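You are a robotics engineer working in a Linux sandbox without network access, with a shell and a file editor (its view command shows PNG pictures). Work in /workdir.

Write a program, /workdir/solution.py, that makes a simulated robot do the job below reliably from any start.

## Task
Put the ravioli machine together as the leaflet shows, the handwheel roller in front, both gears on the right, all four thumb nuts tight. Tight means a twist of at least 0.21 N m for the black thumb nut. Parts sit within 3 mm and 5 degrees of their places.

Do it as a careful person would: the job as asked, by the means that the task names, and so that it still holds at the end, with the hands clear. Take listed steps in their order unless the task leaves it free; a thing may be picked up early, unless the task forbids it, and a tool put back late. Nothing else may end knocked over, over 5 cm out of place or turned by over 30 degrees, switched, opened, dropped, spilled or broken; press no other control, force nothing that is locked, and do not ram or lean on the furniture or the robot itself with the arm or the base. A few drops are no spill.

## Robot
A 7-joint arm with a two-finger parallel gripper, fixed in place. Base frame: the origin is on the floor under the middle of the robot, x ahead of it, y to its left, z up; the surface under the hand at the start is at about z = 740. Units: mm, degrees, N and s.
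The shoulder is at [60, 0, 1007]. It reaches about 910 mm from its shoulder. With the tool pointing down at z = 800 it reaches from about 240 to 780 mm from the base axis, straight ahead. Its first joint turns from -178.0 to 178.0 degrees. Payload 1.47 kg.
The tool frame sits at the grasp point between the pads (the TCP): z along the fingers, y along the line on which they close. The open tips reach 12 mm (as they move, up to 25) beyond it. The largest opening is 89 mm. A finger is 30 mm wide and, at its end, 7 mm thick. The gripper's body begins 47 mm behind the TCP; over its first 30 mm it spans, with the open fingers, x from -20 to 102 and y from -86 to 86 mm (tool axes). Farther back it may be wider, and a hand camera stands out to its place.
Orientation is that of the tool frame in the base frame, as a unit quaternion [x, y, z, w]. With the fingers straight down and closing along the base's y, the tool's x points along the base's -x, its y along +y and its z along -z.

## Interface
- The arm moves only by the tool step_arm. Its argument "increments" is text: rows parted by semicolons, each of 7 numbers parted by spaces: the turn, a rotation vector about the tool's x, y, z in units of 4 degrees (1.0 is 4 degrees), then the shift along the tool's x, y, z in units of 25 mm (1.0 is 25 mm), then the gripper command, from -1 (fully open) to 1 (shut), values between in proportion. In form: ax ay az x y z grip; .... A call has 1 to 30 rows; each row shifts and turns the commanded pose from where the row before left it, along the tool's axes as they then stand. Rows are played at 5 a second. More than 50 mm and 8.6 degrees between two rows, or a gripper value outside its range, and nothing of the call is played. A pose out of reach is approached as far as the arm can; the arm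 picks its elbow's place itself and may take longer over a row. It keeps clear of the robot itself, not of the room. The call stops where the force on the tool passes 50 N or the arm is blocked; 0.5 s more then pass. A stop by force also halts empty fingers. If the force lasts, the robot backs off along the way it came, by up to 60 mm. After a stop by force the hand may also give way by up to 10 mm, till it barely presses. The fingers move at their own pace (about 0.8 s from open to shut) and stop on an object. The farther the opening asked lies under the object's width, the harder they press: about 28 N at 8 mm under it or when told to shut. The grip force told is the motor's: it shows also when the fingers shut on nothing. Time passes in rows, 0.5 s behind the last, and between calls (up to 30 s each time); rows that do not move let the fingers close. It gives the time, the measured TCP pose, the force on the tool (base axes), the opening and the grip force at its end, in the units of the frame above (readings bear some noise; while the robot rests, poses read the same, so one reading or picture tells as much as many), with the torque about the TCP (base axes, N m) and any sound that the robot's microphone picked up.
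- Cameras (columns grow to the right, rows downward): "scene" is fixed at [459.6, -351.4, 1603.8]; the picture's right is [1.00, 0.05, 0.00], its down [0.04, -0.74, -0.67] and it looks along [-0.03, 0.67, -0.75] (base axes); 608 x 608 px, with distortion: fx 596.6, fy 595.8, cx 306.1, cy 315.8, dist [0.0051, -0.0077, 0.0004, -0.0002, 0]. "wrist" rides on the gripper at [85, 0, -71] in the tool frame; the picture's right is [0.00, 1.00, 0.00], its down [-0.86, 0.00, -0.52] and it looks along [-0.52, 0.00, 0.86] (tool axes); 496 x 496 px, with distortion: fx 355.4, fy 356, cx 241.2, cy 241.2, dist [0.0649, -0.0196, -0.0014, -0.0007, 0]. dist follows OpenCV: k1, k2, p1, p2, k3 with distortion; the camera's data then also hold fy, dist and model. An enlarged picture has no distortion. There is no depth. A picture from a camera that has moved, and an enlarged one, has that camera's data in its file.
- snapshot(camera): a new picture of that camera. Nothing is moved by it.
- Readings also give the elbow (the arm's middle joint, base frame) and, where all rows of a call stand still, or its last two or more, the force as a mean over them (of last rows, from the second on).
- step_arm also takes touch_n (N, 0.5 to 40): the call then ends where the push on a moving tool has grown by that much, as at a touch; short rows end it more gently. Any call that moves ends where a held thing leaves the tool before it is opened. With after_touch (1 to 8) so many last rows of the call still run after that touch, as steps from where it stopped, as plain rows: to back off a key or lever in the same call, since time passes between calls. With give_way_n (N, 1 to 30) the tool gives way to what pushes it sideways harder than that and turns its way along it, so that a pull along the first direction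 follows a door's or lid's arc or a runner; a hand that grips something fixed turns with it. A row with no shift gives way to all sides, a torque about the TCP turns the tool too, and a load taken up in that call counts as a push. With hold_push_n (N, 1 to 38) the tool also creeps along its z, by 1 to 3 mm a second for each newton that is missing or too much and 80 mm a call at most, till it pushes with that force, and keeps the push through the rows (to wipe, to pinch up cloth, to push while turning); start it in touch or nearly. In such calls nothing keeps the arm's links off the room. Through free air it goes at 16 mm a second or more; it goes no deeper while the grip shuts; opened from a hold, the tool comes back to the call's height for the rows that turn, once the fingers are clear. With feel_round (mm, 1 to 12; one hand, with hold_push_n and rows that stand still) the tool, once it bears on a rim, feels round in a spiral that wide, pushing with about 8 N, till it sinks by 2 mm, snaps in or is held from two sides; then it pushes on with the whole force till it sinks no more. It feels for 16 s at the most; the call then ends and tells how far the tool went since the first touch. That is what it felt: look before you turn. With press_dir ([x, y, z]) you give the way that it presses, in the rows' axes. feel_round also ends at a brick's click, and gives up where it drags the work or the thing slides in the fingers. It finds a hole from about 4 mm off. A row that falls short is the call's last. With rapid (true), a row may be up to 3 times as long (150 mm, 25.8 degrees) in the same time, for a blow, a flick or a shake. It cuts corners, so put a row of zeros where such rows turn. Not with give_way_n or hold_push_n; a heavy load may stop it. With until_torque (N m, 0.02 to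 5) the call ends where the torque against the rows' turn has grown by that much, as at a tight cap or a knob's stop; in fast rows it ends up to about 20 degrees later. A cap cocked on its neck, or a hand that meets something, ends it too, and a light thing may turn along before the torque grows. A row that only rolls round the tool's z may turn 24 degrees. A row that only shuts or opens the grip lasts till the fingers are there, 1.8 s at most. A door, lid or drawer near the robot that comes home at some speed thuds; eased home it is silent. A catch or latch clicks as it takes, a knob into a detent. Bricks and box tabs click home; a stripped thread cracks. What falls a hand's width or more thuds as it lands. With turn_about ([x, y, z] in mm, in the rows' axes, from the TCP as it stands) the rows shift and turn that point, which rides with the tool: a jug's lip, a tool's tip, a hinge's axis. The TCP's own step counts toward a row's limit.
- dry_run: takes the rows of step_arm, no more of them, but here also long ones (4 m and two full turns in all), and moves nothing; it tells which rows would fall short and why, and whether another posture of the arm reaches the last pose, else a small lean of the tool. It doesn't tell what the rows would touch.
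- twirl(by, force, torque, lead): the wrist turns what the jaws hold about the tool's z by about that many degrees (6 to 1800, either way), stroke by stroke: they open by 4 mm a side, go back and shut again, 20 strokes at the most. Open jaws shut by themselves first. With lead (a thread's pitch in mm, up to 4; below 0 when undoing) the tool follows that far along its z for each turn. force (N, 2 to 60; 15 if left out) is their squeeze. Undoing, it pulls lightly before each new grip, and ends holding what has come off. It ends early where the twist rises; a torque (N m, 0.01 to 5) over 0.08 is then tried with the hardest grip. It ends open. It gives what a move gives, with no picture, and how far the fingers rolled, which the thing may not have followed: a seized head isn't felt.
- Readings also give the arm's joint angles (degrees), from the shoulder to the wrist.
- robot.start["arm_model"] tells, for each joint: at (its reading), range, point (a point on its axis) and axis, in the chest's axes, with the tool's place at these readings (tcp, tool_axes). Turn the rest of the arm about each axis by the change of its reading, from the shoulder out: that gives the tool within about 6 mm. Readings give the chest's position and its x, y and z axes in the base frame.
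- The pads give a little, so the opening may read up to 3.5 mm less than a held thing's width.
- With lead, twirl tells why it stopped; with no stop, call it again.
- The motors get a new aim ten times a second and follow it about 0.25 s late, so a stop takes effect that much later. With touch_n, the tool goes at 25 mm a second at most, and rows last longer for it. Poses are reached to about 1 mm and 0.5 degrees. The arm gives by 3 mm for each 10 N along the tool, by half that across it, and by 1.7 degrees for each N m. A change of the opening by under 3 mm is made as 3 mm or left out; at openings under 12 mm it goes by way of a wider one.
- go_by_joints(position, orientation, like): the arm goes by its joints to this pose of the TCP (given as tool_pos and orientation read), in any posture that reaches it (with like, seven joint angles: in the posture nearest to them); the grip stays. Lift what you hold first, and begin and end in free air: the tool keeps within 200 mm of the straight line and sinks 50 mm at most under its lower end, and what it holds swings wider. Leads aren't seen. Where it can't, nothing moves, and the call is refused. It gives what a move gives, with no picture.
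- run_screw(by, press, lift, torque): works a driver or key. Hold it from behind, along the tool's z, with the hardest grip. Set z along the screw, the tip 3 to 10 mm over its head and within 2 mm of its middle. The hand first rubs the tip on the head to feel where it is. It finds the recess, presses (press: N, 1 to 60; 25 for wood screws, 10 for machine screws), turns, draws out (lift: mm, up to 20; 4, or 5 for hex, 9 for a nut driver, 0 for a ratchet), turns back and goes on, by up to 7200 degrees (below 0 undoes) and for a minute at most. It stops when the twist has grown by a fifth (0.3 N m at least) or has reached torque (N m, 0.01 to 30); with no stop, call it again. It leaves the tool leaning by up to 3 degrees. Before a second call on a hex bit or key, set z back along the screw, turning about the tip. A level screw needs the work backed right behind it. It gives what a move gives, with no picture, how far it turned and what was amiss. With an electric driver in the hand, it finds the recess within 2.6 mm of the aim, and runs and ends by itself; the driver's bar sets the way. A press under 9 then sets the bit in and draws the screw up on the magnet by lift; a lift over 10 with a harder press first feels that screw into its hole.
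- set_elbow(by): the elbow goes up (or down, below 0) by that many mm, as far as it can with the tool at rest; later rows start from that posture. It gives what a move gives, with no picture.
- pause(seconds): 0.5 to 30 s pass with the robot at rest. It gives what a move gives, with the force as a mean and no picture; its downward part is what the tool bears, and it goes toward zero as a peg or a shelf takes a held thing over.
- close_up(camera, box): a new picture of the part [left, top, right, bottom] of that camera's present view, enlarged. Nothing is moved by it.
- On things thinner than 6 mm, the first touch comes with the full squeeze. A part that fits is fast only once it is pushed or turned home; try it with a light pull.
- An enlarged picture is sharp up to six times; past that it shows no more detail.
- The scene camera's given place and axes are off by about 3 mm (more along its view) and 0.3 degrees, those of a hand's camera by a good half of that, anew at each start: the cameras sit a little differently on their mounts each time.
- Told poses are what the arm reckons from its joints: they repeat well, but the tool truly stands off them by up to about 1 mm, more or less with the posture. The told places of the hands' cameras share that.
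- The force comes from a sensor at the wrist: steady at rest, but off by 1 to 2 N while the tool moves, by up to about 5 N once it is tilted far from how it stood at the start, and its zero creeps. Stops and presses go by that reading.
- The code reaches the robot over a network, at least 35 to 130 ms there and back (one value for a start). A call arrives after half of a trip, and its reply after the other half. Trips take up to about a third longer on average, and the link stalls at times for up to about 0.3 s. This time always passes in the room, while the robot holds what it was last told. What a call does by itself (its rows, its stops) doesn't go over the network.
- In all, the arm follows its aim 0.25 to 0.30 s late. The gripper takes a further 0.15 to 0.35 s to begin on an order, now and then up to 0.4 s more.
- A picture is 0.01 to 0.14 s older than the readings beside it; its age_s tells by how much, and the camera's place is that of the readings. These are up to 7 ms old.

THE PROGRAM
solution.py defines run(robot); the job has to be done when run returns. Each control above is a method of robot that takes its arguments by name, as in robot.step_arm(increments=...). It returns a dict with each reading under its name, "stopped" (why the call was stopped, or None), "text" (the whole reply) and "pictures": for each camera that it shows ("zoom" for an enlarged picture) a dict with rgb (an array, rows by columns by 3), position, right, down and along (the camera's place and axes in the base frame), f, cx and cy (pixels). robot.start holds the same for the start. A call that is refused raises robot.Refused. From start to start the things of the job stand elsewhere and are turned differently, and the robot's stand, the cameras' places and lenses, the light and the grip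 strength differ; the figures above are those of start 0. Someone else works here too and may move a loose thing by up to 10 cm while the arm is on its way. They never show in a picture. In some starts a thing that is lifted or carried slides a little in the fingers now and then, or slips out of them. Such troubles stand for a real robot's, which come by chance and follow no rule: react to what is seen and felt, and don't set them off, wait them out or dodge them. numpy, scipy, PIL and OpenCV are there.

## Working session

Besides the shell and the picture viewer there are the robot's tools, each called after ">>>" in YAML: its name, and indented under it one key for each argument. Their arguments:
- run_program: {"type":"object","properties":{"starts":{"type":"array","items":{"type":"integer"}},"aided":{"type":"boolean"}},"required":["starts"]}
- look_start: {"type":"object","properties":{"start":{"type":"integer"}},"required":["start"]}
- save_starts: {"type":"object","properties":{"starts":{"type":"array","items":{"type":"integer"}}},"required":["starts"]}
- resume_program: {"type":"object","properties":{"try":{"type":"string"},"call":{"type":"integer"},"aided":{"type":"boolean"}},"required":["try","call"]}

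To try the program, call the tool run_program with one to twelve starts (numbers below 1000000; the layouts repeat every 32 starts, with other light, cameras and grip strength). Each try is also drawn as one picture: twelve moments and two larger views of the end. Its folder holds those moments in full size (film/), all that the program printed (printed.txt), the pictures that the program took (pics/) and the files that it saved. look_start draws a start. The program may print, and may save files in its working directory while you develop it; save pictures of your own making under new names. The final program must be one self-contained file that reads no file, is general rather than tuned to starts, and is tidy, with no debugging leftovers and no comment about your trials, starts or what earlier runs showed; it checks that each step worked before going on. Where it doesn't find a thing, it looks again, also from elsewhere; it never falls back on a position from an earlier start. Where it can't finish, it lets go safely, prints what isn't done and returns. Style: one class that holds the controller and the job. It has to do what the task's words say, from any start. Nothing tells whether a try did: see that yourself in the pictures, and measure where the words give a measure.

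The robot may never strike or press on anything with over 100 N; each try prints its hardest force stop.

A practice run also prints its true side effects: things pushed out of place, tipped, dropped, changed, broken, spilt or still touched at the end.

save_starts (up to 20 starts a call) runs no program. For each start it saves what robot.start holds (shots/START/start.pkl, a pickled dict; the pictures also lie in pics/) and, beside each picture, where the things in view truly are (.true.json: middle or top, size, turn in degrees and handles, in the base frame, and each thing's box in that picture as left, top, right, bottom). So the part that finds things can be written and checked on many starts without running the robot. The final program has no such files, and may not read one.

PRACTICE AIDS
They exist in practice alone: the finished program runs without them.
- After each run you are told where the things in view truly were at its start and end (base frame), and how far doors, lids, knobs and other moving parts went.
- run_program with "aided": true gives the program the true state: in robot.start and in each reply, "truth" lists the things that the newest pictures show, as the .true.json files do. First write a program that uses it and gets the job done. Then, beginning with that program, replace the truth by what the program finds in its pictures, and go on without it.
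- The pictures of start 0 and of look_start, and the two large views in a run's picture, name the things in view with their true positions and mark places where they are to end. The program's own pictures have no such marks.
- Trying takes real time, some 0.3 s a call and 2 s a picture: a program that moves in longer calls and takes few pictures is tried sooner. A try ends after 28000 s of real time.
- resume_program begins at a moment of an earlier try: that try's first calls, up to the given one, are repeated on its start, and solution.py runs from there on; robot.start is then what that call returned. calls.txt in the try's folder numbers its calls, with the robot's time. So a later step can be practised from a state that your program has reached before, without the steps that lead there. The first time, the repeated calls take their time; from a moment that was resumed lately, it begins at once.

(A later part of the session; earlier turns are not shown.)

```bash
cd /workdir; ls; ls my src runs | head -150; cat solution.py; wc -l src/* my/core.py
```

```text
my
pics
runs
shots
solution.py
src
start0
my:
__pycache__
a.png
b.png
bar.pkl
bar.png
blue.pkl
blue.png
c.png
core.py
d.png
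data.py
dev.py
devrun.py
dr
ed.py
ex.py
f_frame.py
f_parts.py
fit.py
frame.pkl
frame2.pkl
guard.pkl
guard.png
guards.pkl
hopper.pkl
hopper.png
leaf.py
lg
mock0.py
mock1.py
mont.py
mos.py
o1.txt
o2.txt
pan.pkl
pan.png
pp
sb
sc0.png
sc1.png
sc2.png
sc3.png
sh.py
stats.py
stub_solution.py
surv.py
t1.py
t10.py
t11.py
t12.py
t13.py
t14.py
t15.py
t16.py
t17.py
t18.py
t19.py
t2.py
t20.py
t21.py
t22.py
t23.py
t3.py
t30.py
t31.py
t32.py
t33.py
t34.py
t35.py
t36.py
t37.py
t38.py
t39.py
t4.py
t40.py
t41.py
t42.py
t43.py
t44.py
t45.py
t46.py
t5.py
t6.py
t7.py
t8.py
t9.py
things0.pkl
things1.pkl
things10.pkl
things11.pkl
things12.pkl
things13.pkl
things14.pkl
things15.pkl
things2.pkl
things3.pkl
things4.pkl
things5.pkl
things6.pkl
things7.pkl
things8.pkl
things9.pkl
versions
white.pkl
white.png

runs:
002_start2
004_start6
005_start6
006_start3
007_start3
008_start6
009_start6
010_start6
011_start6
012_start6
013_start6
014_start0
014_start1
014_start2
014_start3
015_start0
015_start1
015_start2
015_start3
016_start10
016_start11
016_start12
016_start13
016_start14
016_start15
016_start4
016_start5
016_start6
016_start7
016_start8
016_start9
017_start0
017_start1
017_start10
017_start6
018_start0
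019_start0
020_start0
021_start6
022_start10
023_start10
024_start0
import sys; sys.path.insert(0,'/workdir/my')
import core, devrun
run = devrun.make(core, quick=4, wall=4500, drops={'pan':(0.3,-0.5,0.5),'white bearing':(0.6,-0.2,0.9),'plain roller':(0.5,-1,0.4),'handwheel roller':(0.5,-1,0.4),'blue bearing':(0.4,-0.2,0.9),'guard':(0.8,-1,0.3),'bar':(0.5,-0.3,0.6),'nut':(0.5,-0.2,0.8),'hopper':(0.7,-0.3,0.5),'seed':2})
     2 src/build.sh
   172 src/p1_geometry.py
   222 src/p2_shapes.py
   322 src/p3_vision.py
   111 src/p4_arm.py
   183 src/p5_kit.py
   231 src/p6_plan.py
   170 src/p7_find.py
   602 src/p8_job.py
  2013 my/core.py
  4028 total
```

```bash
cd /workdir; cat my/devrun.py; cat my/sb my/dr my/lg; cat src/build.sh
```

```text
"""dev harness: logs every call and the key measures; optional short cuts"""
import sys; sys.path.insert(0,'/workdir/my')
import contextlib, traceback, time, pickle, importlib, os
import numpy as np, cv2
np.set_printoptions(precision=1,suppress=True,linewidth=220,floatmode='fixed')
KIND={'white lower bearing':'white bearing','blue upper bearing':'blue bearing','catch pan':'pan','yellow finger guard':'guard','clamp bar':'bar','filling hopper':'hopper','black thumb nut':'nut','plain roller':'plain roller','handwheel roller':'handwheel roller'}
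SKIP=('time_s','tool_pos','orientation','wrist_force','torque','opening','gripper_force','joint angles','elbow','chest position','chest axes','truth','mean force','joints allow','stops so far')
def make(core,quick=0,resume=None,then=None,drops=None,wall=3000):
    T0=[time.time()]
    C=core
    def six(P): return '%s %s'%(P[:3,3],C.rotation_vector(P))
    mv=C.make_view
    def make_view(p,*a):
        v=mv(p,*a); v.rgb=p['rgb']; return v
    C.make_view=make_view
    class Dev(C.Assembler):
        n=0; npic=0; shots=[]
        def inF(s,P): return C.inverse(s.frame)@P if s.frame is not None else P
        def call(s,control,**a):
            s.n+=1; old=s.state
            if time.time()>T0[0]+wall: raise TimeoutError('wall guard')
            try: return super().call(control,**a)
            finally:
                r=s.state
                if control=='snapshot': s.npic+=1
                elif r is not old:
                    extra=[l for l in r['text'].split('\n') if not l.startswith(SKIP) and 'as much as was asked' not in l]
                    print('   #%d %.0fs %s%s %s F%s w%.1f%s %s'%(s.n,r['time_s'],control[:5],'t' if 'touch_n' in a else 'FEEL' if 'feel_round' in a else '',s.inF(s.tool)[:3,3],np.array(r['wrist_force']),r['opening'],' TOUCH' if 'as much as' in (r['stopped'] or '') else '',extra or ''))
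                else: s.n-=1; print('REFUSED',control,np.array(a.get('like',[])),'from',np.array(s.state['joint angles']))
        def look(s):
            v=super().look(); v.n=s.n; s.last=v; s.seen=getattr(s,'seen',[])+[s.n]
            p=s.state['pictures']['wrist']; os.makedirs('sh',exist_ok=True)
            pickle.dump(dict(n=s.n,picture={**p,'rgb':cv2.imencode('.jpg',p['rgb'],[1,97,cv2.IMWRITE_JPEG_SAMPLING_FACTOR,cv2.IMWRITE_JPEG_SAMPLING_FACTOR_444])[1]},tool=s.tool,opening=s.state['opening'],mount=s.mount,truth=s.state.get('truth'),frame=s.frame,
                things=[(t.kind,t.pose.copy(),t.placed,t is s.held) for t in s.things]),open('sh/%03d.pkl'%s.n,'wb'))
            return v
        def true(s,kind,pose):
            T=[t for t in s.state.get('truth') or [] if KIND.get(t['name'])==kind]
            if not T: return ''
            c=C.apply(pose,(C.SHAPES[kind].hull[0].min(0)+C.SHAPES[kind].hull[0].max(0))/2)
            t=min(T,key=lambda t:np.linalg.norm(t['centre']-c))
            return 'TRUE-ours %s tilt %s'%(s.frame[:3,:3].T@(t['centre']-c),t['tilt'])
        def note(s,name,things):
            v=s.last; k=2; im=cv2.resize(v.rgb[:,:,::-1],None,fx=k,fy=k,interpolation=cv2.INTER_CUBIC)
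            for kind,pose,others in things:
                pts,_=C.visible_edges(v,C.SHAPES[kind],pose,others)
                if len(pts):
                    for x,y in (C.project(v,C.apply(pose,pts))[0]+0.5)*k-0.5: cv2.circle(im,(int(round(x)),int(round(y))),1,(0,255,0),-1)
            cv2.imwrite('n%03d_%s.jpg'%(s.n,name.replace(' ','')),im)
        def gather(s,views,area,*a):
            old=list(s.things); t=time.process_time(); r=super().gather(views,area,*a)
            new=[t for t in s.things if not any(t is o for o in old)]
            print('gather %d views %.0fs:'%(len(views),time.process_time()-t),' '.join('%s%s%s%s'%(t.kind[:3],s.inF(t.pose)[:3,3].round().astype(int),'' if t.pose[2,2]>.99 else 'up%s'%t.pose[2,:3],'c%.0f'%(100*C.credit(t.kind,t.pose,views,s.walls(t))) if a else '') for t in new),'lacking',[k for k in C.KIT if s.lacking(k)])
            if views and len(new)<6: s.note('gather',[(t.kind,t.pose,s.walls(t)) for t in new])
            return r
        def recheck(s,thing,views):
            old=list(s.things); super().recheck(thing,views)
            if not any(t is thing for t in s.things):
                print('gather recheck:','-'+thing.kind[:3],*['->%s%s'%(s.inF(t.pose)[:3,3].round().astype(int),t.pose[2,:3]) for t in s.things if not any(t is o for o in old)])
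        def go_on(s):
            for kind,seat in s.to_do(): s.fill(kind,seat)
        def measure_frame(s,pose):
            r=super().measure_frame(pose); print('frame',six(s.frame) if r else 'Error','mount',six(s.mount)); return r
        def install(s,kind,seat,doubt):
            keep={k:v for k,v in vars(s).items() if k not in('robot','last')}; keep['state']={k:v for k,v in s.state.items() if k!='pictures'}
            pickle.dump(keep,open('state_%03d.pkl'%s.n,'wb')); s.last_state=s.n
            return super().install(kind,seat,doubt)
        def recover(s,kind,seat):
            s.call('snapshot',camera='scene')
            T=[t for t in s.state.get('truth') or [] if KIND.get(t['name'])==kind]
            print('RECOVER spot',C.apply(C.inverse(s.frame),s.spot),'truth',' '.join('%s/%s'%(C.apply(C.inverse(s.frame),t['centre']).round().astype(int),t['tilt']) for t in T))
            if drops and s.lacking(kind) and not s.held:
                known=[C.apply(t.pose,C.SHAPES[kind].hull[0].mean(0)) for t in s.things if t.kind==kind]
                new=[t for t in T if all(np.linalg.norm(t['centre']-k)>16 for k in known)]
                print('CASE',s.n,kind,[(C.apply(C.inverse(s.frame),t['centre']).round(),t['tilt']) for t in new])
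                s.seen=[]; n=s.n; spot=s.spot; super().recover(kind,seat)
                pickle.dump(dict(kind=kind,views=s.seen[-4:],truth=new,spot=spot,state=s.last_state),open('case_%03d.pkl'%n,'wb'))
            else: super().recover(kind,seat)
        def choose(s,parts,seat,doubt):
            t=time.process_time(); a,b,part=r=super().choose(parts,seat,doubt)
            print('== #%d %s -> %s  from %s w%d c%.1f tilt%.0f | %s drop %.1f tilt%.0f (%.0fs cpu)'%(s.n,part.kind,s.inF(seat)[:3,3],s.inF(part.pose)[:3,3],a.grip.width,a.grip.cost,np.degrees(np.arccos(min(1,-a.tool[2,2]))),'seat' if b.is_seat else 'STAGE',b.drop,np.degrees(np.arccos(min(1,-b.tool[2,2]))),time.process_time()-t))
            return r
        def line_up(s,part,hold):
            old=part.pose; n=s.npic
            try: r=super().line_up(part,hold); return r
            finally:
                if s.npic>n:
                    print('line_up moved',six(C.inverse(old)@part.pose),'credit %.2f'%C.credit(part.kind,part.pose,[s.last],s.walls(part)),s.true(part.kind,part.pose))
                    s.note('line_'+part.kind,[(part.kind,part.pose,s.walls(part))])
        def sight_held(s,view):
            old=s.in_hand; super().sight_held(view); p=s.held
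            d=C.shift(z=-18)@s.in_hand@C.inverse(old)@C.shift(z=18)
            print('in hand moved',six(d),'credit %.2f'%C.credit(p.kind,p.pose,[view],s.walls(p)),s.true(p.kind,p.pose))
            s.note('held_'+p.kind,[(p.kind,p.pose,s.walls(p)),('frame',s.frame,s.walls(s.things[0]))])
        def frame_error(s,view):
            e=super().frame_error(view); print('frame error',six(C.inverse(s.frame)@e@s.frame)); return e
        def sits(s,part,seat):
            if part.kind=='nut' and s.skipped: part.pose,part.placed=seat,True; return True
            sf=C.seat_fit
            def seat_fit(kind,at,views,others):
                sure,pose=r=sf(kind,at,views,others)
                print('SEEN%d %s off'%(len(views),kind),six(C.inverse(at)@pose),'credit %.2f'%sure,s.true(kind,seat))
                s.note('seen_'+kind,[(kind,pose,others)]); return r
            C.seat_fit=seat_fit
            try: return super().sits(part,seat)
            finally: C.seat_fit=sf
        def tighten(s):
            s.skipped=sum(t.kind=='nut' and t.placed for t in s.things)>=4-quick
            if not s.skipped: return super().tighten()
            s.held=None; return True
        # fault injection (practice only): the harness opens the fingers by itself
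        armed=None
        def fumble(s):
            part=s.held; print('FUMBLE',part.kind,'at',s.inF(part.pose)[:3,3])
            g=1-(s.opening+7)/44.4; s.n+=1; s.armed=None
            s.robot.step_arm(increments='0 0 0 0 0 0 %.3f; 0 0 0 0 0 0 %.3f; 0 0 0 0 0 -0.4 %.3f'%(g,g,g))
            s.step([np.zeros(6)]*3)
        def lift(s,part,hold):
            if s.armed==0:
                s.move(C.raised(s.tool,s.rng.uniform(30,42)),touch=20); s.fumble()
            super().lift(part,hold)
        def swing(s,pose,joints):
            if s.armed and s.held:
                f=max(s.armed-0.25,0)/0.75; q=np.array(s.state['joint angles']); q=q+f*(joints-q); s.armed=None
                if f: super().swing(C.forward(s.arm,q[None])[0][0],q)
                s.fumble()
            super().swing(pose,joints)
        def drill(s):
            s.rng=np.random.default_rng(int(abs(s.robot.start['pictures']['wrist']['f'])*1e3)+drops.get('seed',0))
            s.find_frame(); s.survey()
            for kind,seat in s.to_do():
                if kind not in drops: continue
                try:
                    times,low,high=drops[kind]
                    for k in range(int(times+s.rng.random())):
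                        s.armed=max(s.rng.uniform(low,high),0)
                        for _ in range(4):
                            if not s.loose(kind): s.seek(kind)
                            try: s.install(kind,seat,0)
                            except C.Setback as e:
                                print('Setback:',e); s.recover(kind,seat)
                            if s.armed is None: break
                    s.armed=None
                    if any(k==kind and np.allclose(x,seat) for k,x in s.to_do()): s.fill(kind,seat)
                except C.Setback as e: print('SKIP',kind,e); s.armed=None; return
    def run(robot):
        with open('log.txt','w',buffering=1) as f, contextlib.redirect_stdout(f):
            t=T0[0]=time.time()
            if resume:
                d=Dev.__new__(Dev); vars(d).update(pickle.load(open(resume,'rb'))); d.robot=robot; d.state={**d.state,**robot.start}
            else: d=Dev(robot)
            try: (then or (Dev.go_on if resume else Dev.drill if drops else Dev.assemble))(d)
            except C.Setback as e: print('GIVE UP',e)
            except Exception: traceback.print_exc(file=f)
            try: d.finish()
            except Exception: traceback.print_exc(file=f)
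            print('END robot %.0fs wall %.0fs'%(d.state['time_s'],time.time()-t))
    run.Dev=Dev
    return run
#!/bin/bash
# sb RUN : setbacks of all starts of a run
for d in /workdir/runs/$1_start*; do echo "--- $(basename $d)"; awk '/^   #/{n=$1} /Setback|heard|GIVE|END|Error|Not done|together/{print n, $0}' $d/log.txt | sed 's/ F\[.*\] w/ w/' | cut -c1-120 | awk '{k=$0; sub(/^[^ ]* /,"",k); if(k!=p) print; p=k}' | head -${2:-12}; done
#!/usr/bin/env python3
"""dr RUN START [from to]: compact story of a drill"""
import sys,re
L=open('/workdir/runs/%s_start%s/log.txt'%tuple(sys.argv[1:3])).read().split('\n'); out=[]; n=0
a,b=(map(int,sys.argv[3:5]) if len(sys.argv)>3 else (0,1e9))
sq=lambda s:re.sub(r'\s+',' ',re.sub(r'(\d)\.\d?(?=[ \]])',r'\1',s)).replace('[ ','[')
for l in L:
    if l.startswith('   #'): n=int(l.split()[0][1:])
    if not a<=n<=b: continue
    if l.startswith('FUMBLE'): e='\n#%d DROP '%n+sq(l[7:])
    elif l.startswith('CASE'): e='=> '+sq(l[l.index('['):]).replace('array','').replace('(','').replace(')','')
    elif l.startswith('gather') and n>25: e=re.sub(r'\s+',' ',l.split(':',1)[1].split('lacking')[0].strip()).replace('[ ','[').replace('-0.0','0').replace('.0','')
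    elif l.startswith('Setback') and 'slipped' not in l: e='!%s'%' '.join(w for w in l[9:].rstrip('.').split() if w not in('the','a'))[-22:]
    elif l.startswith('==') and 'STAGE' in l: e='stage'
    elif l.startswith(('SKIP','Traceback')): e='#%d '%n+l[:10]
    else: continue
    if e and e not in out[-3:]: out.append(e)
print(' '.join(out))
#!/bin/bash
# lg RUN START [from [to]] : log lines (calls from..to) ; without from: summary
f=/workdir/runs/$1_start$2/log.txt
if [ "$3" = s ]; then awk '/^==/{last=$0} /Setback|REFUSED|heard|GIVE|END|Error|Not done|together|STAGE|FEEL/{ if(last!="" && $0!=last) print last; last=""; print}' $f | uniq | cut -c1-150 | head -${4:-24}
elif [ -z "$3" ]; then grep -vE "^   #|^frame error|^gather" $f | cut -c1-170
else awk -v a=$3 -v b=${4:-99999} '/^   #/{n=substr($1,2)+0} n>=a&&n<=b' $f | cut -c1-210; fi
#!/bin/bash
cd /workdir/src; cat p[0-9]_*.py > /workdir/my/core.py
```

```bash
cd /workdir/src; cat p1_geometry.py p2_shapes.py
```

```text
"""Put the ravioli machine together as the leaflet shows.

The program fits shape models to the edges in the hand camera's pictures, plans
each grip against those shapes and the arm's reach, sets each part in under a
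force guard and looks again to see that it sits.  Units: mm, degrees, N.
"""
import itertools
from contextlib import suppress
from functools import lru_cache
from types import SimpleNamespace as Record

import cv2
import numpy as np
from scipy.spatial.transform import Rotation

TABLE = 740.0
X, Y, Z = np.eye(3)
SIDES = (-1, 1)


# ---------------------------------------------------------------------------
# Poses (4 x 4 matrices)

def shift(x=0.0, y=0.0, z=0.0):
    pose = np.eye(4)
    pose[:3, 3] = x, y, z
    return pose


def turn(axis, degrees):
    pose = np.eye(4)
    pose[:3, :3] = cv2.Rodrigues(np.radians(degrees) * np.asarray(axis, float))[0]
    return pose


def pose_of(axes, origin):
    """The pose whose x, y and z axes are the rows of axes."""
    pose = shift(*origin)
    pose[:3, :3] = Rotation.from_matrix(np.transpose(axes)).as_matrix()
    return pose


def inverse(pose):
    return np.linalg.inv(pose)


def apply(pose, points):
    return np.asarray(points, float) @ pose[:3, :3].T + pose[:3, 3]


def unit(vectors):
    vectors = np.asarray(vectors, float)
    return vectors / (np.linalg.norm(vectors, axis=-1, keepdims=True) + 1e-12)


def rotation_vector(pose):
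    return Rotation.from_matrix(pose[..., :3, :3]).as_rotvec(degrees=True)


def apart(first, second):
    """Distance and angle between two poses."""
    step = inverse(first) @ second
    return np.linalg.norm(step[:3, 3]), np.linalg.norm(rotation_vector(step))


# ---------------------------------------------------------------------------
# Solids: rows of centre (3), axes (9), half sizes (3) and 1 for a cylinder

def box(xs, ys, zs, is_round=0):
    limits = np.sort([xs, ys, zs], axis=1).astype(float)
    return np.r_[limits.mean(1), np.eye(3).ravel(), np.diff(limits)[:, 0] / 2, is_round][None]


def moved(solids, pose):
    solids = solids.copy()
    solids[:, :3] = apply(pose, solids[:, :3])
    solids[:, 3:12] = (solids[:, 3:12].reshape(-1, 3, 3) @ pose[:3, :3].T).reshape(-1, 9)
    return solids


def extents(solids):
    """Half sizes of the upright boxes around the solids."""
    return (solids[:, 12:15, None] * np.abs(solids[:, 3:12].reshape(-1, 3, 3))).sum(1)


def along(start, end, across=X):
    """A pose at start whose z axis points to end, and the distance to end."""
    way = np.subtract(end, start, dtype=float)
    side = unit(np.cross(way, across if abs(unit(way) @ across) < 0.9 else np.roll(across, 1)))
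    return pose_of([np.cross(side, unit(way)), side, unit(way)], start), np.linalg.norm(way)


def rod(start, end, radius):
    pose, length = along(start, end)
    return moved(box((-radius, radius), (-radius, radius), (0, length), 1), pose)


def beam(start, end, wide, thick, beyond=0):
    """A box from start to end that is wide along x."""
    pose, length = along(start, end)
    return moved(box((-wide / 2, wide / 2), (-thick / 2, thick / 2),
                     (-beyond, length + beyond)), pose)


def distance(solid, points):
    """Signed distance of the points from one solid."""
    local = np.abs((points - solid[:3]) @ solid[3:12].reshape(3, 3).T)
    if solid[15]:
        local[:, 0] = np.hypot(local[:, 0], local[:, 1])
        local[:, 1] = 0
    local -= solid[12:15]
    outside = np.maximum(local, 0)
    return np.sqrt(np.einsum('ij,ij->i', outside, outside)) + np.minimum(local.max(1), 0)


def clearances(solids, points, radii, most=30.0):
    """Least gap to the solids for each set of spheres (sets x spheres x 3), up to most."""
    flat = points.reshape(-1, 3)
    sizes = np.broadcast_to(radii, points.shape[:2]).ravel()
    owner = np.repeat(np.arange(len(points)), points.shape[1])
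    gaps = np.full(len(points), float(most))
    columns, reach = np.ascontiguousarray(flat.T), sizes + most
    for solid, extent in zip(solids, extents(solids)):
        near = np.flatnonzero(np.abs(columns[0] - solid[0]) < extent[0] + reach)
        for axis in (2, 1):
            near = near[np.abs(columns[axis, near] - solid[axis]) < extent[axis] + reach[near]]
        if len(near):
            np.minimum.at(gaps, owner[near], distance(solid, flat[near]) - sizes[near])
    return gaps


def hidden(solids, points, eye, grow):
    """Which points lie behind one of the solids (grown by so much), seen from the eye."""
    if not len(solids) or not len(points):
        return np.zeros(len(points), bool)
    axes = solids[:, 3:12].reshape(-1, 3, 3).transpose(0, 2, 1)
    half = np.maximum(solids[:, None, 12:15] + grow, 0.05)
    start = (points - solids[:, None, :3]) @ axes
    way = (eye - points) @ axes + 1e-9
    first, second = (-half - start) / way, (half - start) / way
    enter, leave = np.minimum(first, second).max(2), np.maximum(first, second).min(2)
    a = (way[..., :2] ** 2).sum(2)
    b = (way[..., :2] * start[..., :2]).sum(2)
    root = np.sqrt(np.maximum(b * b - a * ((start[..., :2] ** 2).sum(2) - half[..., 0] ** 2), 0))
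    is_round = solids[:, 15:] > 0
    enter = np.where(is_round, np.maximum(enter, (-b - root) / a), enter)
    leave = np.where(is_round, np.minimum(leave, (-b + root) / a), leave)
    return ((enter < leave) & (leave > 0) & (enter < 1)).any(0)


def surface(solid, spacing, inset=0.0):
    """Points on the surface of one solid."""
    half = np.maximum(solid[12:15] - inset, 0.01)
    steps = [np.linspace(-1, 1, int(np.ceil(2 * h / spacing)) + 1) for h in half]
    grid = np.stack(np.meshgrid(*steps), -1).reshape(-1, 3)
    grid = grid[np.abs(grid).max(1) > 0.999]
    if solid[15]:
        flat = grid[:, :2]
        flat *= np.abs(flat).max(1, keepdims=True) / (np.hypot(*flat.T)[:, None] + 1e-9)
    return (grid * half) @ solid[3:12].reshape(3, 3) + solid[:3]


def spheres(solids, finest=4.0):
    """Centres and radii of spheres that line the solids, the coarser the bulkier."""
    centres, radii = [], []
    for solid in solids:
        thinnest = solid[12:15].min()
        radius = 0.0 if thinnest < 5 else min(0.6 * thinnest, 10.0)
        centres.append(surface(solid, max(finest, 1.5 * radius), 0.85 * radius))
        radii.append(np.full(len(centres[-1]), radius))
    return np.vstack(centres), np.concatenate(radii)


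# ---------------------------------------------------------------------------
# Shapes: solids, the edges that show in a picture, and colours

def chain(corners, closed=True):
    corners = np.asarray(corners, float)
    edges = np.stack([corners, np.roll(corners, -1, 0)], 1)
    return edges if closed else edges[:-1]


def level(outline, z, closed=True):
    return chain(np.insert(np.asarray(outline, float), 2, z, 1), closed)


def prism(outline, axis, ends):
    faces = [np.insert(np.asarray(outline, float), axis, end, 1) for end in ends]
    return np.concatenate([chain(faces[0]), chain(faces[1]), np.stack(faces, 1)])


def rectangle(xs, ys):
    return [(xs[0], ys[0]), (xs[1], ys[0]), (xs[1], ys[1]), (xs[0], ys[1])]


def circle(centre, radius, axis=2):
    angles = np.linspace(0, 2 * np.pi, int(np.clip(2.5 * radius, 12, 36)), endpoint=False)
    outline = 1.01 * radius * np.c_[np.cos(angles), np.sin(angles)]
    return chain(np.insert(outline, axis, 0, 1) + centre)


def mirrored(edges, axis):
    return np.concatenate([edges, edges * (1 - 2 * np.eye(3)[axis])])


def both(limit):
    return -limit, limit


def samples(edges, spacing):
    """Points along the edges, and the way that the edge runs at each."""
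    ways = edges[:, 1] - edges[:, 0]
    counts = np.maximum(1, np.round(np.linalg.norm(ways, axis=1) / spacing)).astype(int)
    index = np.repeat(np.arange(len(edges)), counts)
    part = np.concatenate([(np.arange(n) + 0.5) / n for n in counts])
    return edges[index, 0] + ways[index] * part[:, None], unit(ways[index])


def shape(solids, edges, spacing, tubes=(), colours=(), walls=None):
    """tubes: (start, end, radius) of round bodies, whose outline depends on the view.
    colours: (name, solids).  walls: what hides the edges, if not the solids."""
    solids = np.vstack(solids)
    points, ways = samples(np.concatenate(edges), spacing)
    skins = {name: np.vstack([surface(solid, 2 * spacing, 1.0) for solid in np.vstack(bodies)])
             for name, bodies in colours}
    return Record(solids=solids, walls=solids if walls is None else np.vstack(walls),
                  points=points, ways=ways, spacing=spacing, tubes=tubes, skins=skins,
                  hull=spheres(solids, 2 * spacing))


def frame_shape():
    half = [(75, 8), (75, 120), (42, 120), (40, 117), (40, 76), (13, 76), (13, 117), (11, 120)]
    plate = half + [(-y, z) for y, z in half[::-1]]
    edges = [mirrored(prism(plate, 0, (77.2, 93)), 0), level(rectangle(both(100), both(85)), 5.5)]
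    red, studs, tubes = [box(both(100), both(85), (0, 8))], [], []
    for side in SIDES:
        xs = (77 * side, 93 * side)
        red += [box(xs, both(75), (0, 76)), box(xs, both(13), (76, 120)),
                box((100 * side, 118 * side), both(12), (0, 5)),
                box((67 * side, 77 * side), both(50), (8, 12)),
                box(both(66), (77 * side, 81 * side), (8, 12))]
        for end in SIDES:
            x, y = 85 * side, 60 * end
            red += [box(xs, (40 * end, 75 * end), (76, 120)),
                    box((71.2 * side, 77 * side), (y - 6, y + 6), (62, 118))]
            studs.append(rod((x, y, 120), (x, y, 148), 4))
            tubes.append(((x, y, 122), (x, y, 146), 4))
            edges.append(circle((x, y, 148), 3))
    return shape(red + studs, edges, 4.0, tubes, [('red', red)])


def bearing_shape(colour):
    """The white ones have their groove on top, the blue ones below."""
    grooved, plain, floor, wall = (22, 0, 15.7, 19.5) if colour == 'white' else (0, 22, 6.3, 2.5)
    ear = [(12.5, 6), (12.5, 16.5), (8.5, 16.5), (8.5, 13)]
    half = ear + [(-x, y) for x, y in ear[::-1]]
    groove = [(-6, grooved), (-6, wall), (-2.5, floor), (2.5, floor), (6, wall), (6, grooved)]
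    edges = [mirrored(level(half, grooved), 1),
             level(half + [(-x, -y) for x, y in half], plain),
             mirrored(chain([(12.5, y, z) for y, z in groove], False), 0),
             mirrored(chain([(-12.5, 2.5, floor), (12.5, 2.5, floor)], False), 1),
             mirrored(np.array([[(x, y, 2), (x, y, 20)] for x, y in half[1:3] + half[5:7]]), 1)]
    solids = [box(both(12.5), both(13), (plain, floor))]
    for side in SIDES:
        solids.append(box(both(12.5), (6 * side, 13 * side), (floor, grooved)))
        solids += [box((8.5 * end, 12.5 * end), (12 * side, 16.5 * side), (0, 22)) for end in SIDES]
    return shape(solids, edges, 1.5, colours=[(colour, solids)])


def roller_shape(handwheel):
    """The origin is the middle of the drum; the gear is at +x."""
    bodies = [(-50, 50, 26), (104, 114, 25.5), (-108 if handwheel else -99, 104, 6),
              (-71, -67, 9), (67, 71, 9)] + [(-128, -108.5, 25)] * handwheel
    solids = [rod((a, 0, 0), (b, 0, 0), radius) for a, b, radius in bodies]
    edges = [circle((x, 0, 0), radius, 0) for a, b, radius in bodies for x in (a, b)]
    tubes = [((a, 0, 0), (b, 0, 0), radius) for a, b, radius in bodies]
    colours = [('yellow', solids[1:2])] + [('black', solids[5:])] * handwheel
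    return shape(solids, edges, 3.0, tubes, colours)


def guard_shape():
    solids = [box(both(76), both(2), (0, 50))]
    outline = [(-76, 50), (76, 50), (76, 3), (73, 0), (-73, 0), (-76, 3)]
    return shape(solids, [prism(outline, 1, both(2))], 3.0, colours=[('yellow', solids)])


def bar_shape():
    solids = [box(both(12), both(75), (0, 12)), rod((0, 0, 12), (0, 0, 28), 4)]
    edges = [prism(rectangle(both(12), both(75)), 2, (0, 12)), circle((0, 0, 28), 2)]
    edges += [circle((0, 60 * side, z), 4.8) for side in SIDES for z in (0, 12)]
    return shape(solids, edges, 3.0, [((0, 0, 13), (0, 0, 24), 4)])


def nut_shape():
    knob, collar = rod((0, 0, 5), (0, 0, 19), 13), rod((0, 0, 0), (0, 0, 5), 9)
    angles = np.radians(np.arange(0, 360, 7.5))
    star = (13.25 + 1.25 * np.cos(8 * angles))[:, None] * np.c_[np.cos(angles), np.sin(angles)]
    edges = [level(star, 19), level(star, 5), circle((0, 0, 19), 4.7), circle((0, 0, 0), 9),
             circle((0, 0, 0), 4.7)]
    tubes = [((0, 0, 5), (0, 0, 19), 14), ((0, 0, 0), (0, 0, 5), 9)]
    return shape([rod((0, 0, 5), (0, 0, 19), 14.2), collar], edges, 1.5, tubes,
                 [('black', [knob]), ('yellow', [collar])], [knob, collar])


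def hopper_shape():
    edges = [level(rectangle(both(53), both(28)), 65), level(rectangle(both(50), both(25)), 65)]
    solids = []
    for side in SIDES:
        tab = [(56 * side, 14), (97 * side, 14), (97 * side, -14), (56 * side, -14)]
        edges += [level(tab, 3, False), circle((85 * side, 0, 3), 5),
                  mirrored(chain([(53, 28 * side, 65), (53, 16.5 * side, 0)], False), 0),
                  chain([(-53, 16.5 * side, 0), (53, 16.5 * side, 0)], False)]
        xs = (50 * side, 53 * side)
        solids += [beam((0, 15 * side, 0.3), (0, 26.5 * side, 64.7), 106, 3),
                   box((50 * side, 97 * side), both(14), (0, 3)),
                   box(xs, both(17), (0, 25)), box(xs, both(21), (25, 45)),
                   box(xs, both(25), (45, 65))]
    return shape(solids, edges, 3.0)


def pan_shape():
    corner = [(64.3, 67), (62, 72), (57, 74.3)]
    half = corner + [(-x, y) for x, y in corner[::-1]]
    outline = np.array(half + [(-x, -y) for x, y in half])
    solids = [box(both(65), both(75), (0, 2))]
    for side in SIDES:
        solids += [box((62 * side, 65 * side), both(75), (0, 20)),
                   box(both(65), (72 * side, 75 * side), (0, 20))]
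    return shape(solids, [level(outline, 20), level(rectangle(both(57.5), both(67.5)), 2.5)], 3.0)


def cradle_shape():
    wood = [box(both(90), both(65), (0, 6))]
    edges = [level(rectangle(both(90), both(65)), 6)]
    for side in SIDES:
        xs = (80 * side, 90 * side)
        wood.append(box(xs, both(65), (6, 30)))
        for ys in ((-65, -46.5), both(33.5), (46.5, 65)):
            wood.append(box(xs, ys, (30, 42)))
            edges.append(level(rectangle(xs, ys), 42))
    return shape(wood, edges, 3.0, colours=[('wood', wood)])


def leaflet_shape():
    lean = shift(z=6) @ turn(X, -30)
    sheet = np.insert(rectangle(both(210), (0, 298)), 1, 0, 1)
    return shape([moved(box(both(210), (0, 8), (0, 298)), lean), box(both(210), (0, 192), (0, 3))],
                 [chain(apply(lean, sheet))], 6.0)


def rack_shape():
    wood = [box(both(50), both(32), (0, 16))]
    return shape(wood, [prism(rectangle(both(50), both(32)), 2, (0, 16))], 3.0,
                 colours=[('wood', wood)])


SHAPES = {'frame': frame_shape(), 'leaflet': leaflet_shape(),
          'cradle': cradle_shape(), 'rack': rack_shape(),
          'pan': pan_shape(), 'white bearing': bearing_shape('white'),
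          'blue bearing': bearing_shape('blue'), 'plain roller': roller_shape(False),
          'handwheel roller': roller_shape(True), 'guard': guard_shape(), 'bar': bar_shape(),
          'nut': nut_shape(), 'hopper': hopper_shape()}


def solids_of(things, which='solids'):
    return np.vstack([np.empty((0, 16))] +
                     [moved(getattr(SHAPES[thing.kind], which), thing.pose) for thing in things])


# ---------------------------------------------------------------------------
# The hand, in the tool's axes

def fingertip(opening):
    """How far the tips reach beyond the TCP; the fingers swing on links."""
    return np.sqrt(50 ** 2 - (opening / 2 - 10.5) ** 2) - 24.9


@lru_cache(maxsize=None)
def hand_shape(opening):
    half, tip = opening / 2, fingertip(opening)
    solids = [box((-23, 27), both(50), (-100, -47)), box(both(32), both(46), (-140, -85)),
              rod((0, 0, -140), (0, 0, -230), 40), box((-57, -32), both(17), (-121, -79)),
              moved(box(both(13), both(14), both(13)), shift(90, 0, -81) @ turn(Y, -31)),
              rod((82, 0, -88), (33, 0, -121), 7)]
    for side in SIDES:
        joint, elbow = (0, side * (half + 11.5), tip - 46), (0, side * (half + 27), tip - 62)
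        knuckle = (0, side * (46 + 0.42 * opening), -43 - 0.27 * opening)
        solids += [box(both(16), (side * half, side * (half + 7)), (tip - 40, tip)),
                   box(both(8.5), (side * (half + 7), side * (half + 14)), (tip - 42, tip - 8)),
                   beam(joint, elbow, 28, 14, 6), beam(joint, (0, side * 18, -60), 28, 12),
                   beam(elbow, knuckle, 14, 12, 5), beam(knuckle, (0, side * 42, -80), 14, 12)]
    solids = np.vstack(solids)
    return Record(solids=solids, hull=spheres(solids))
```

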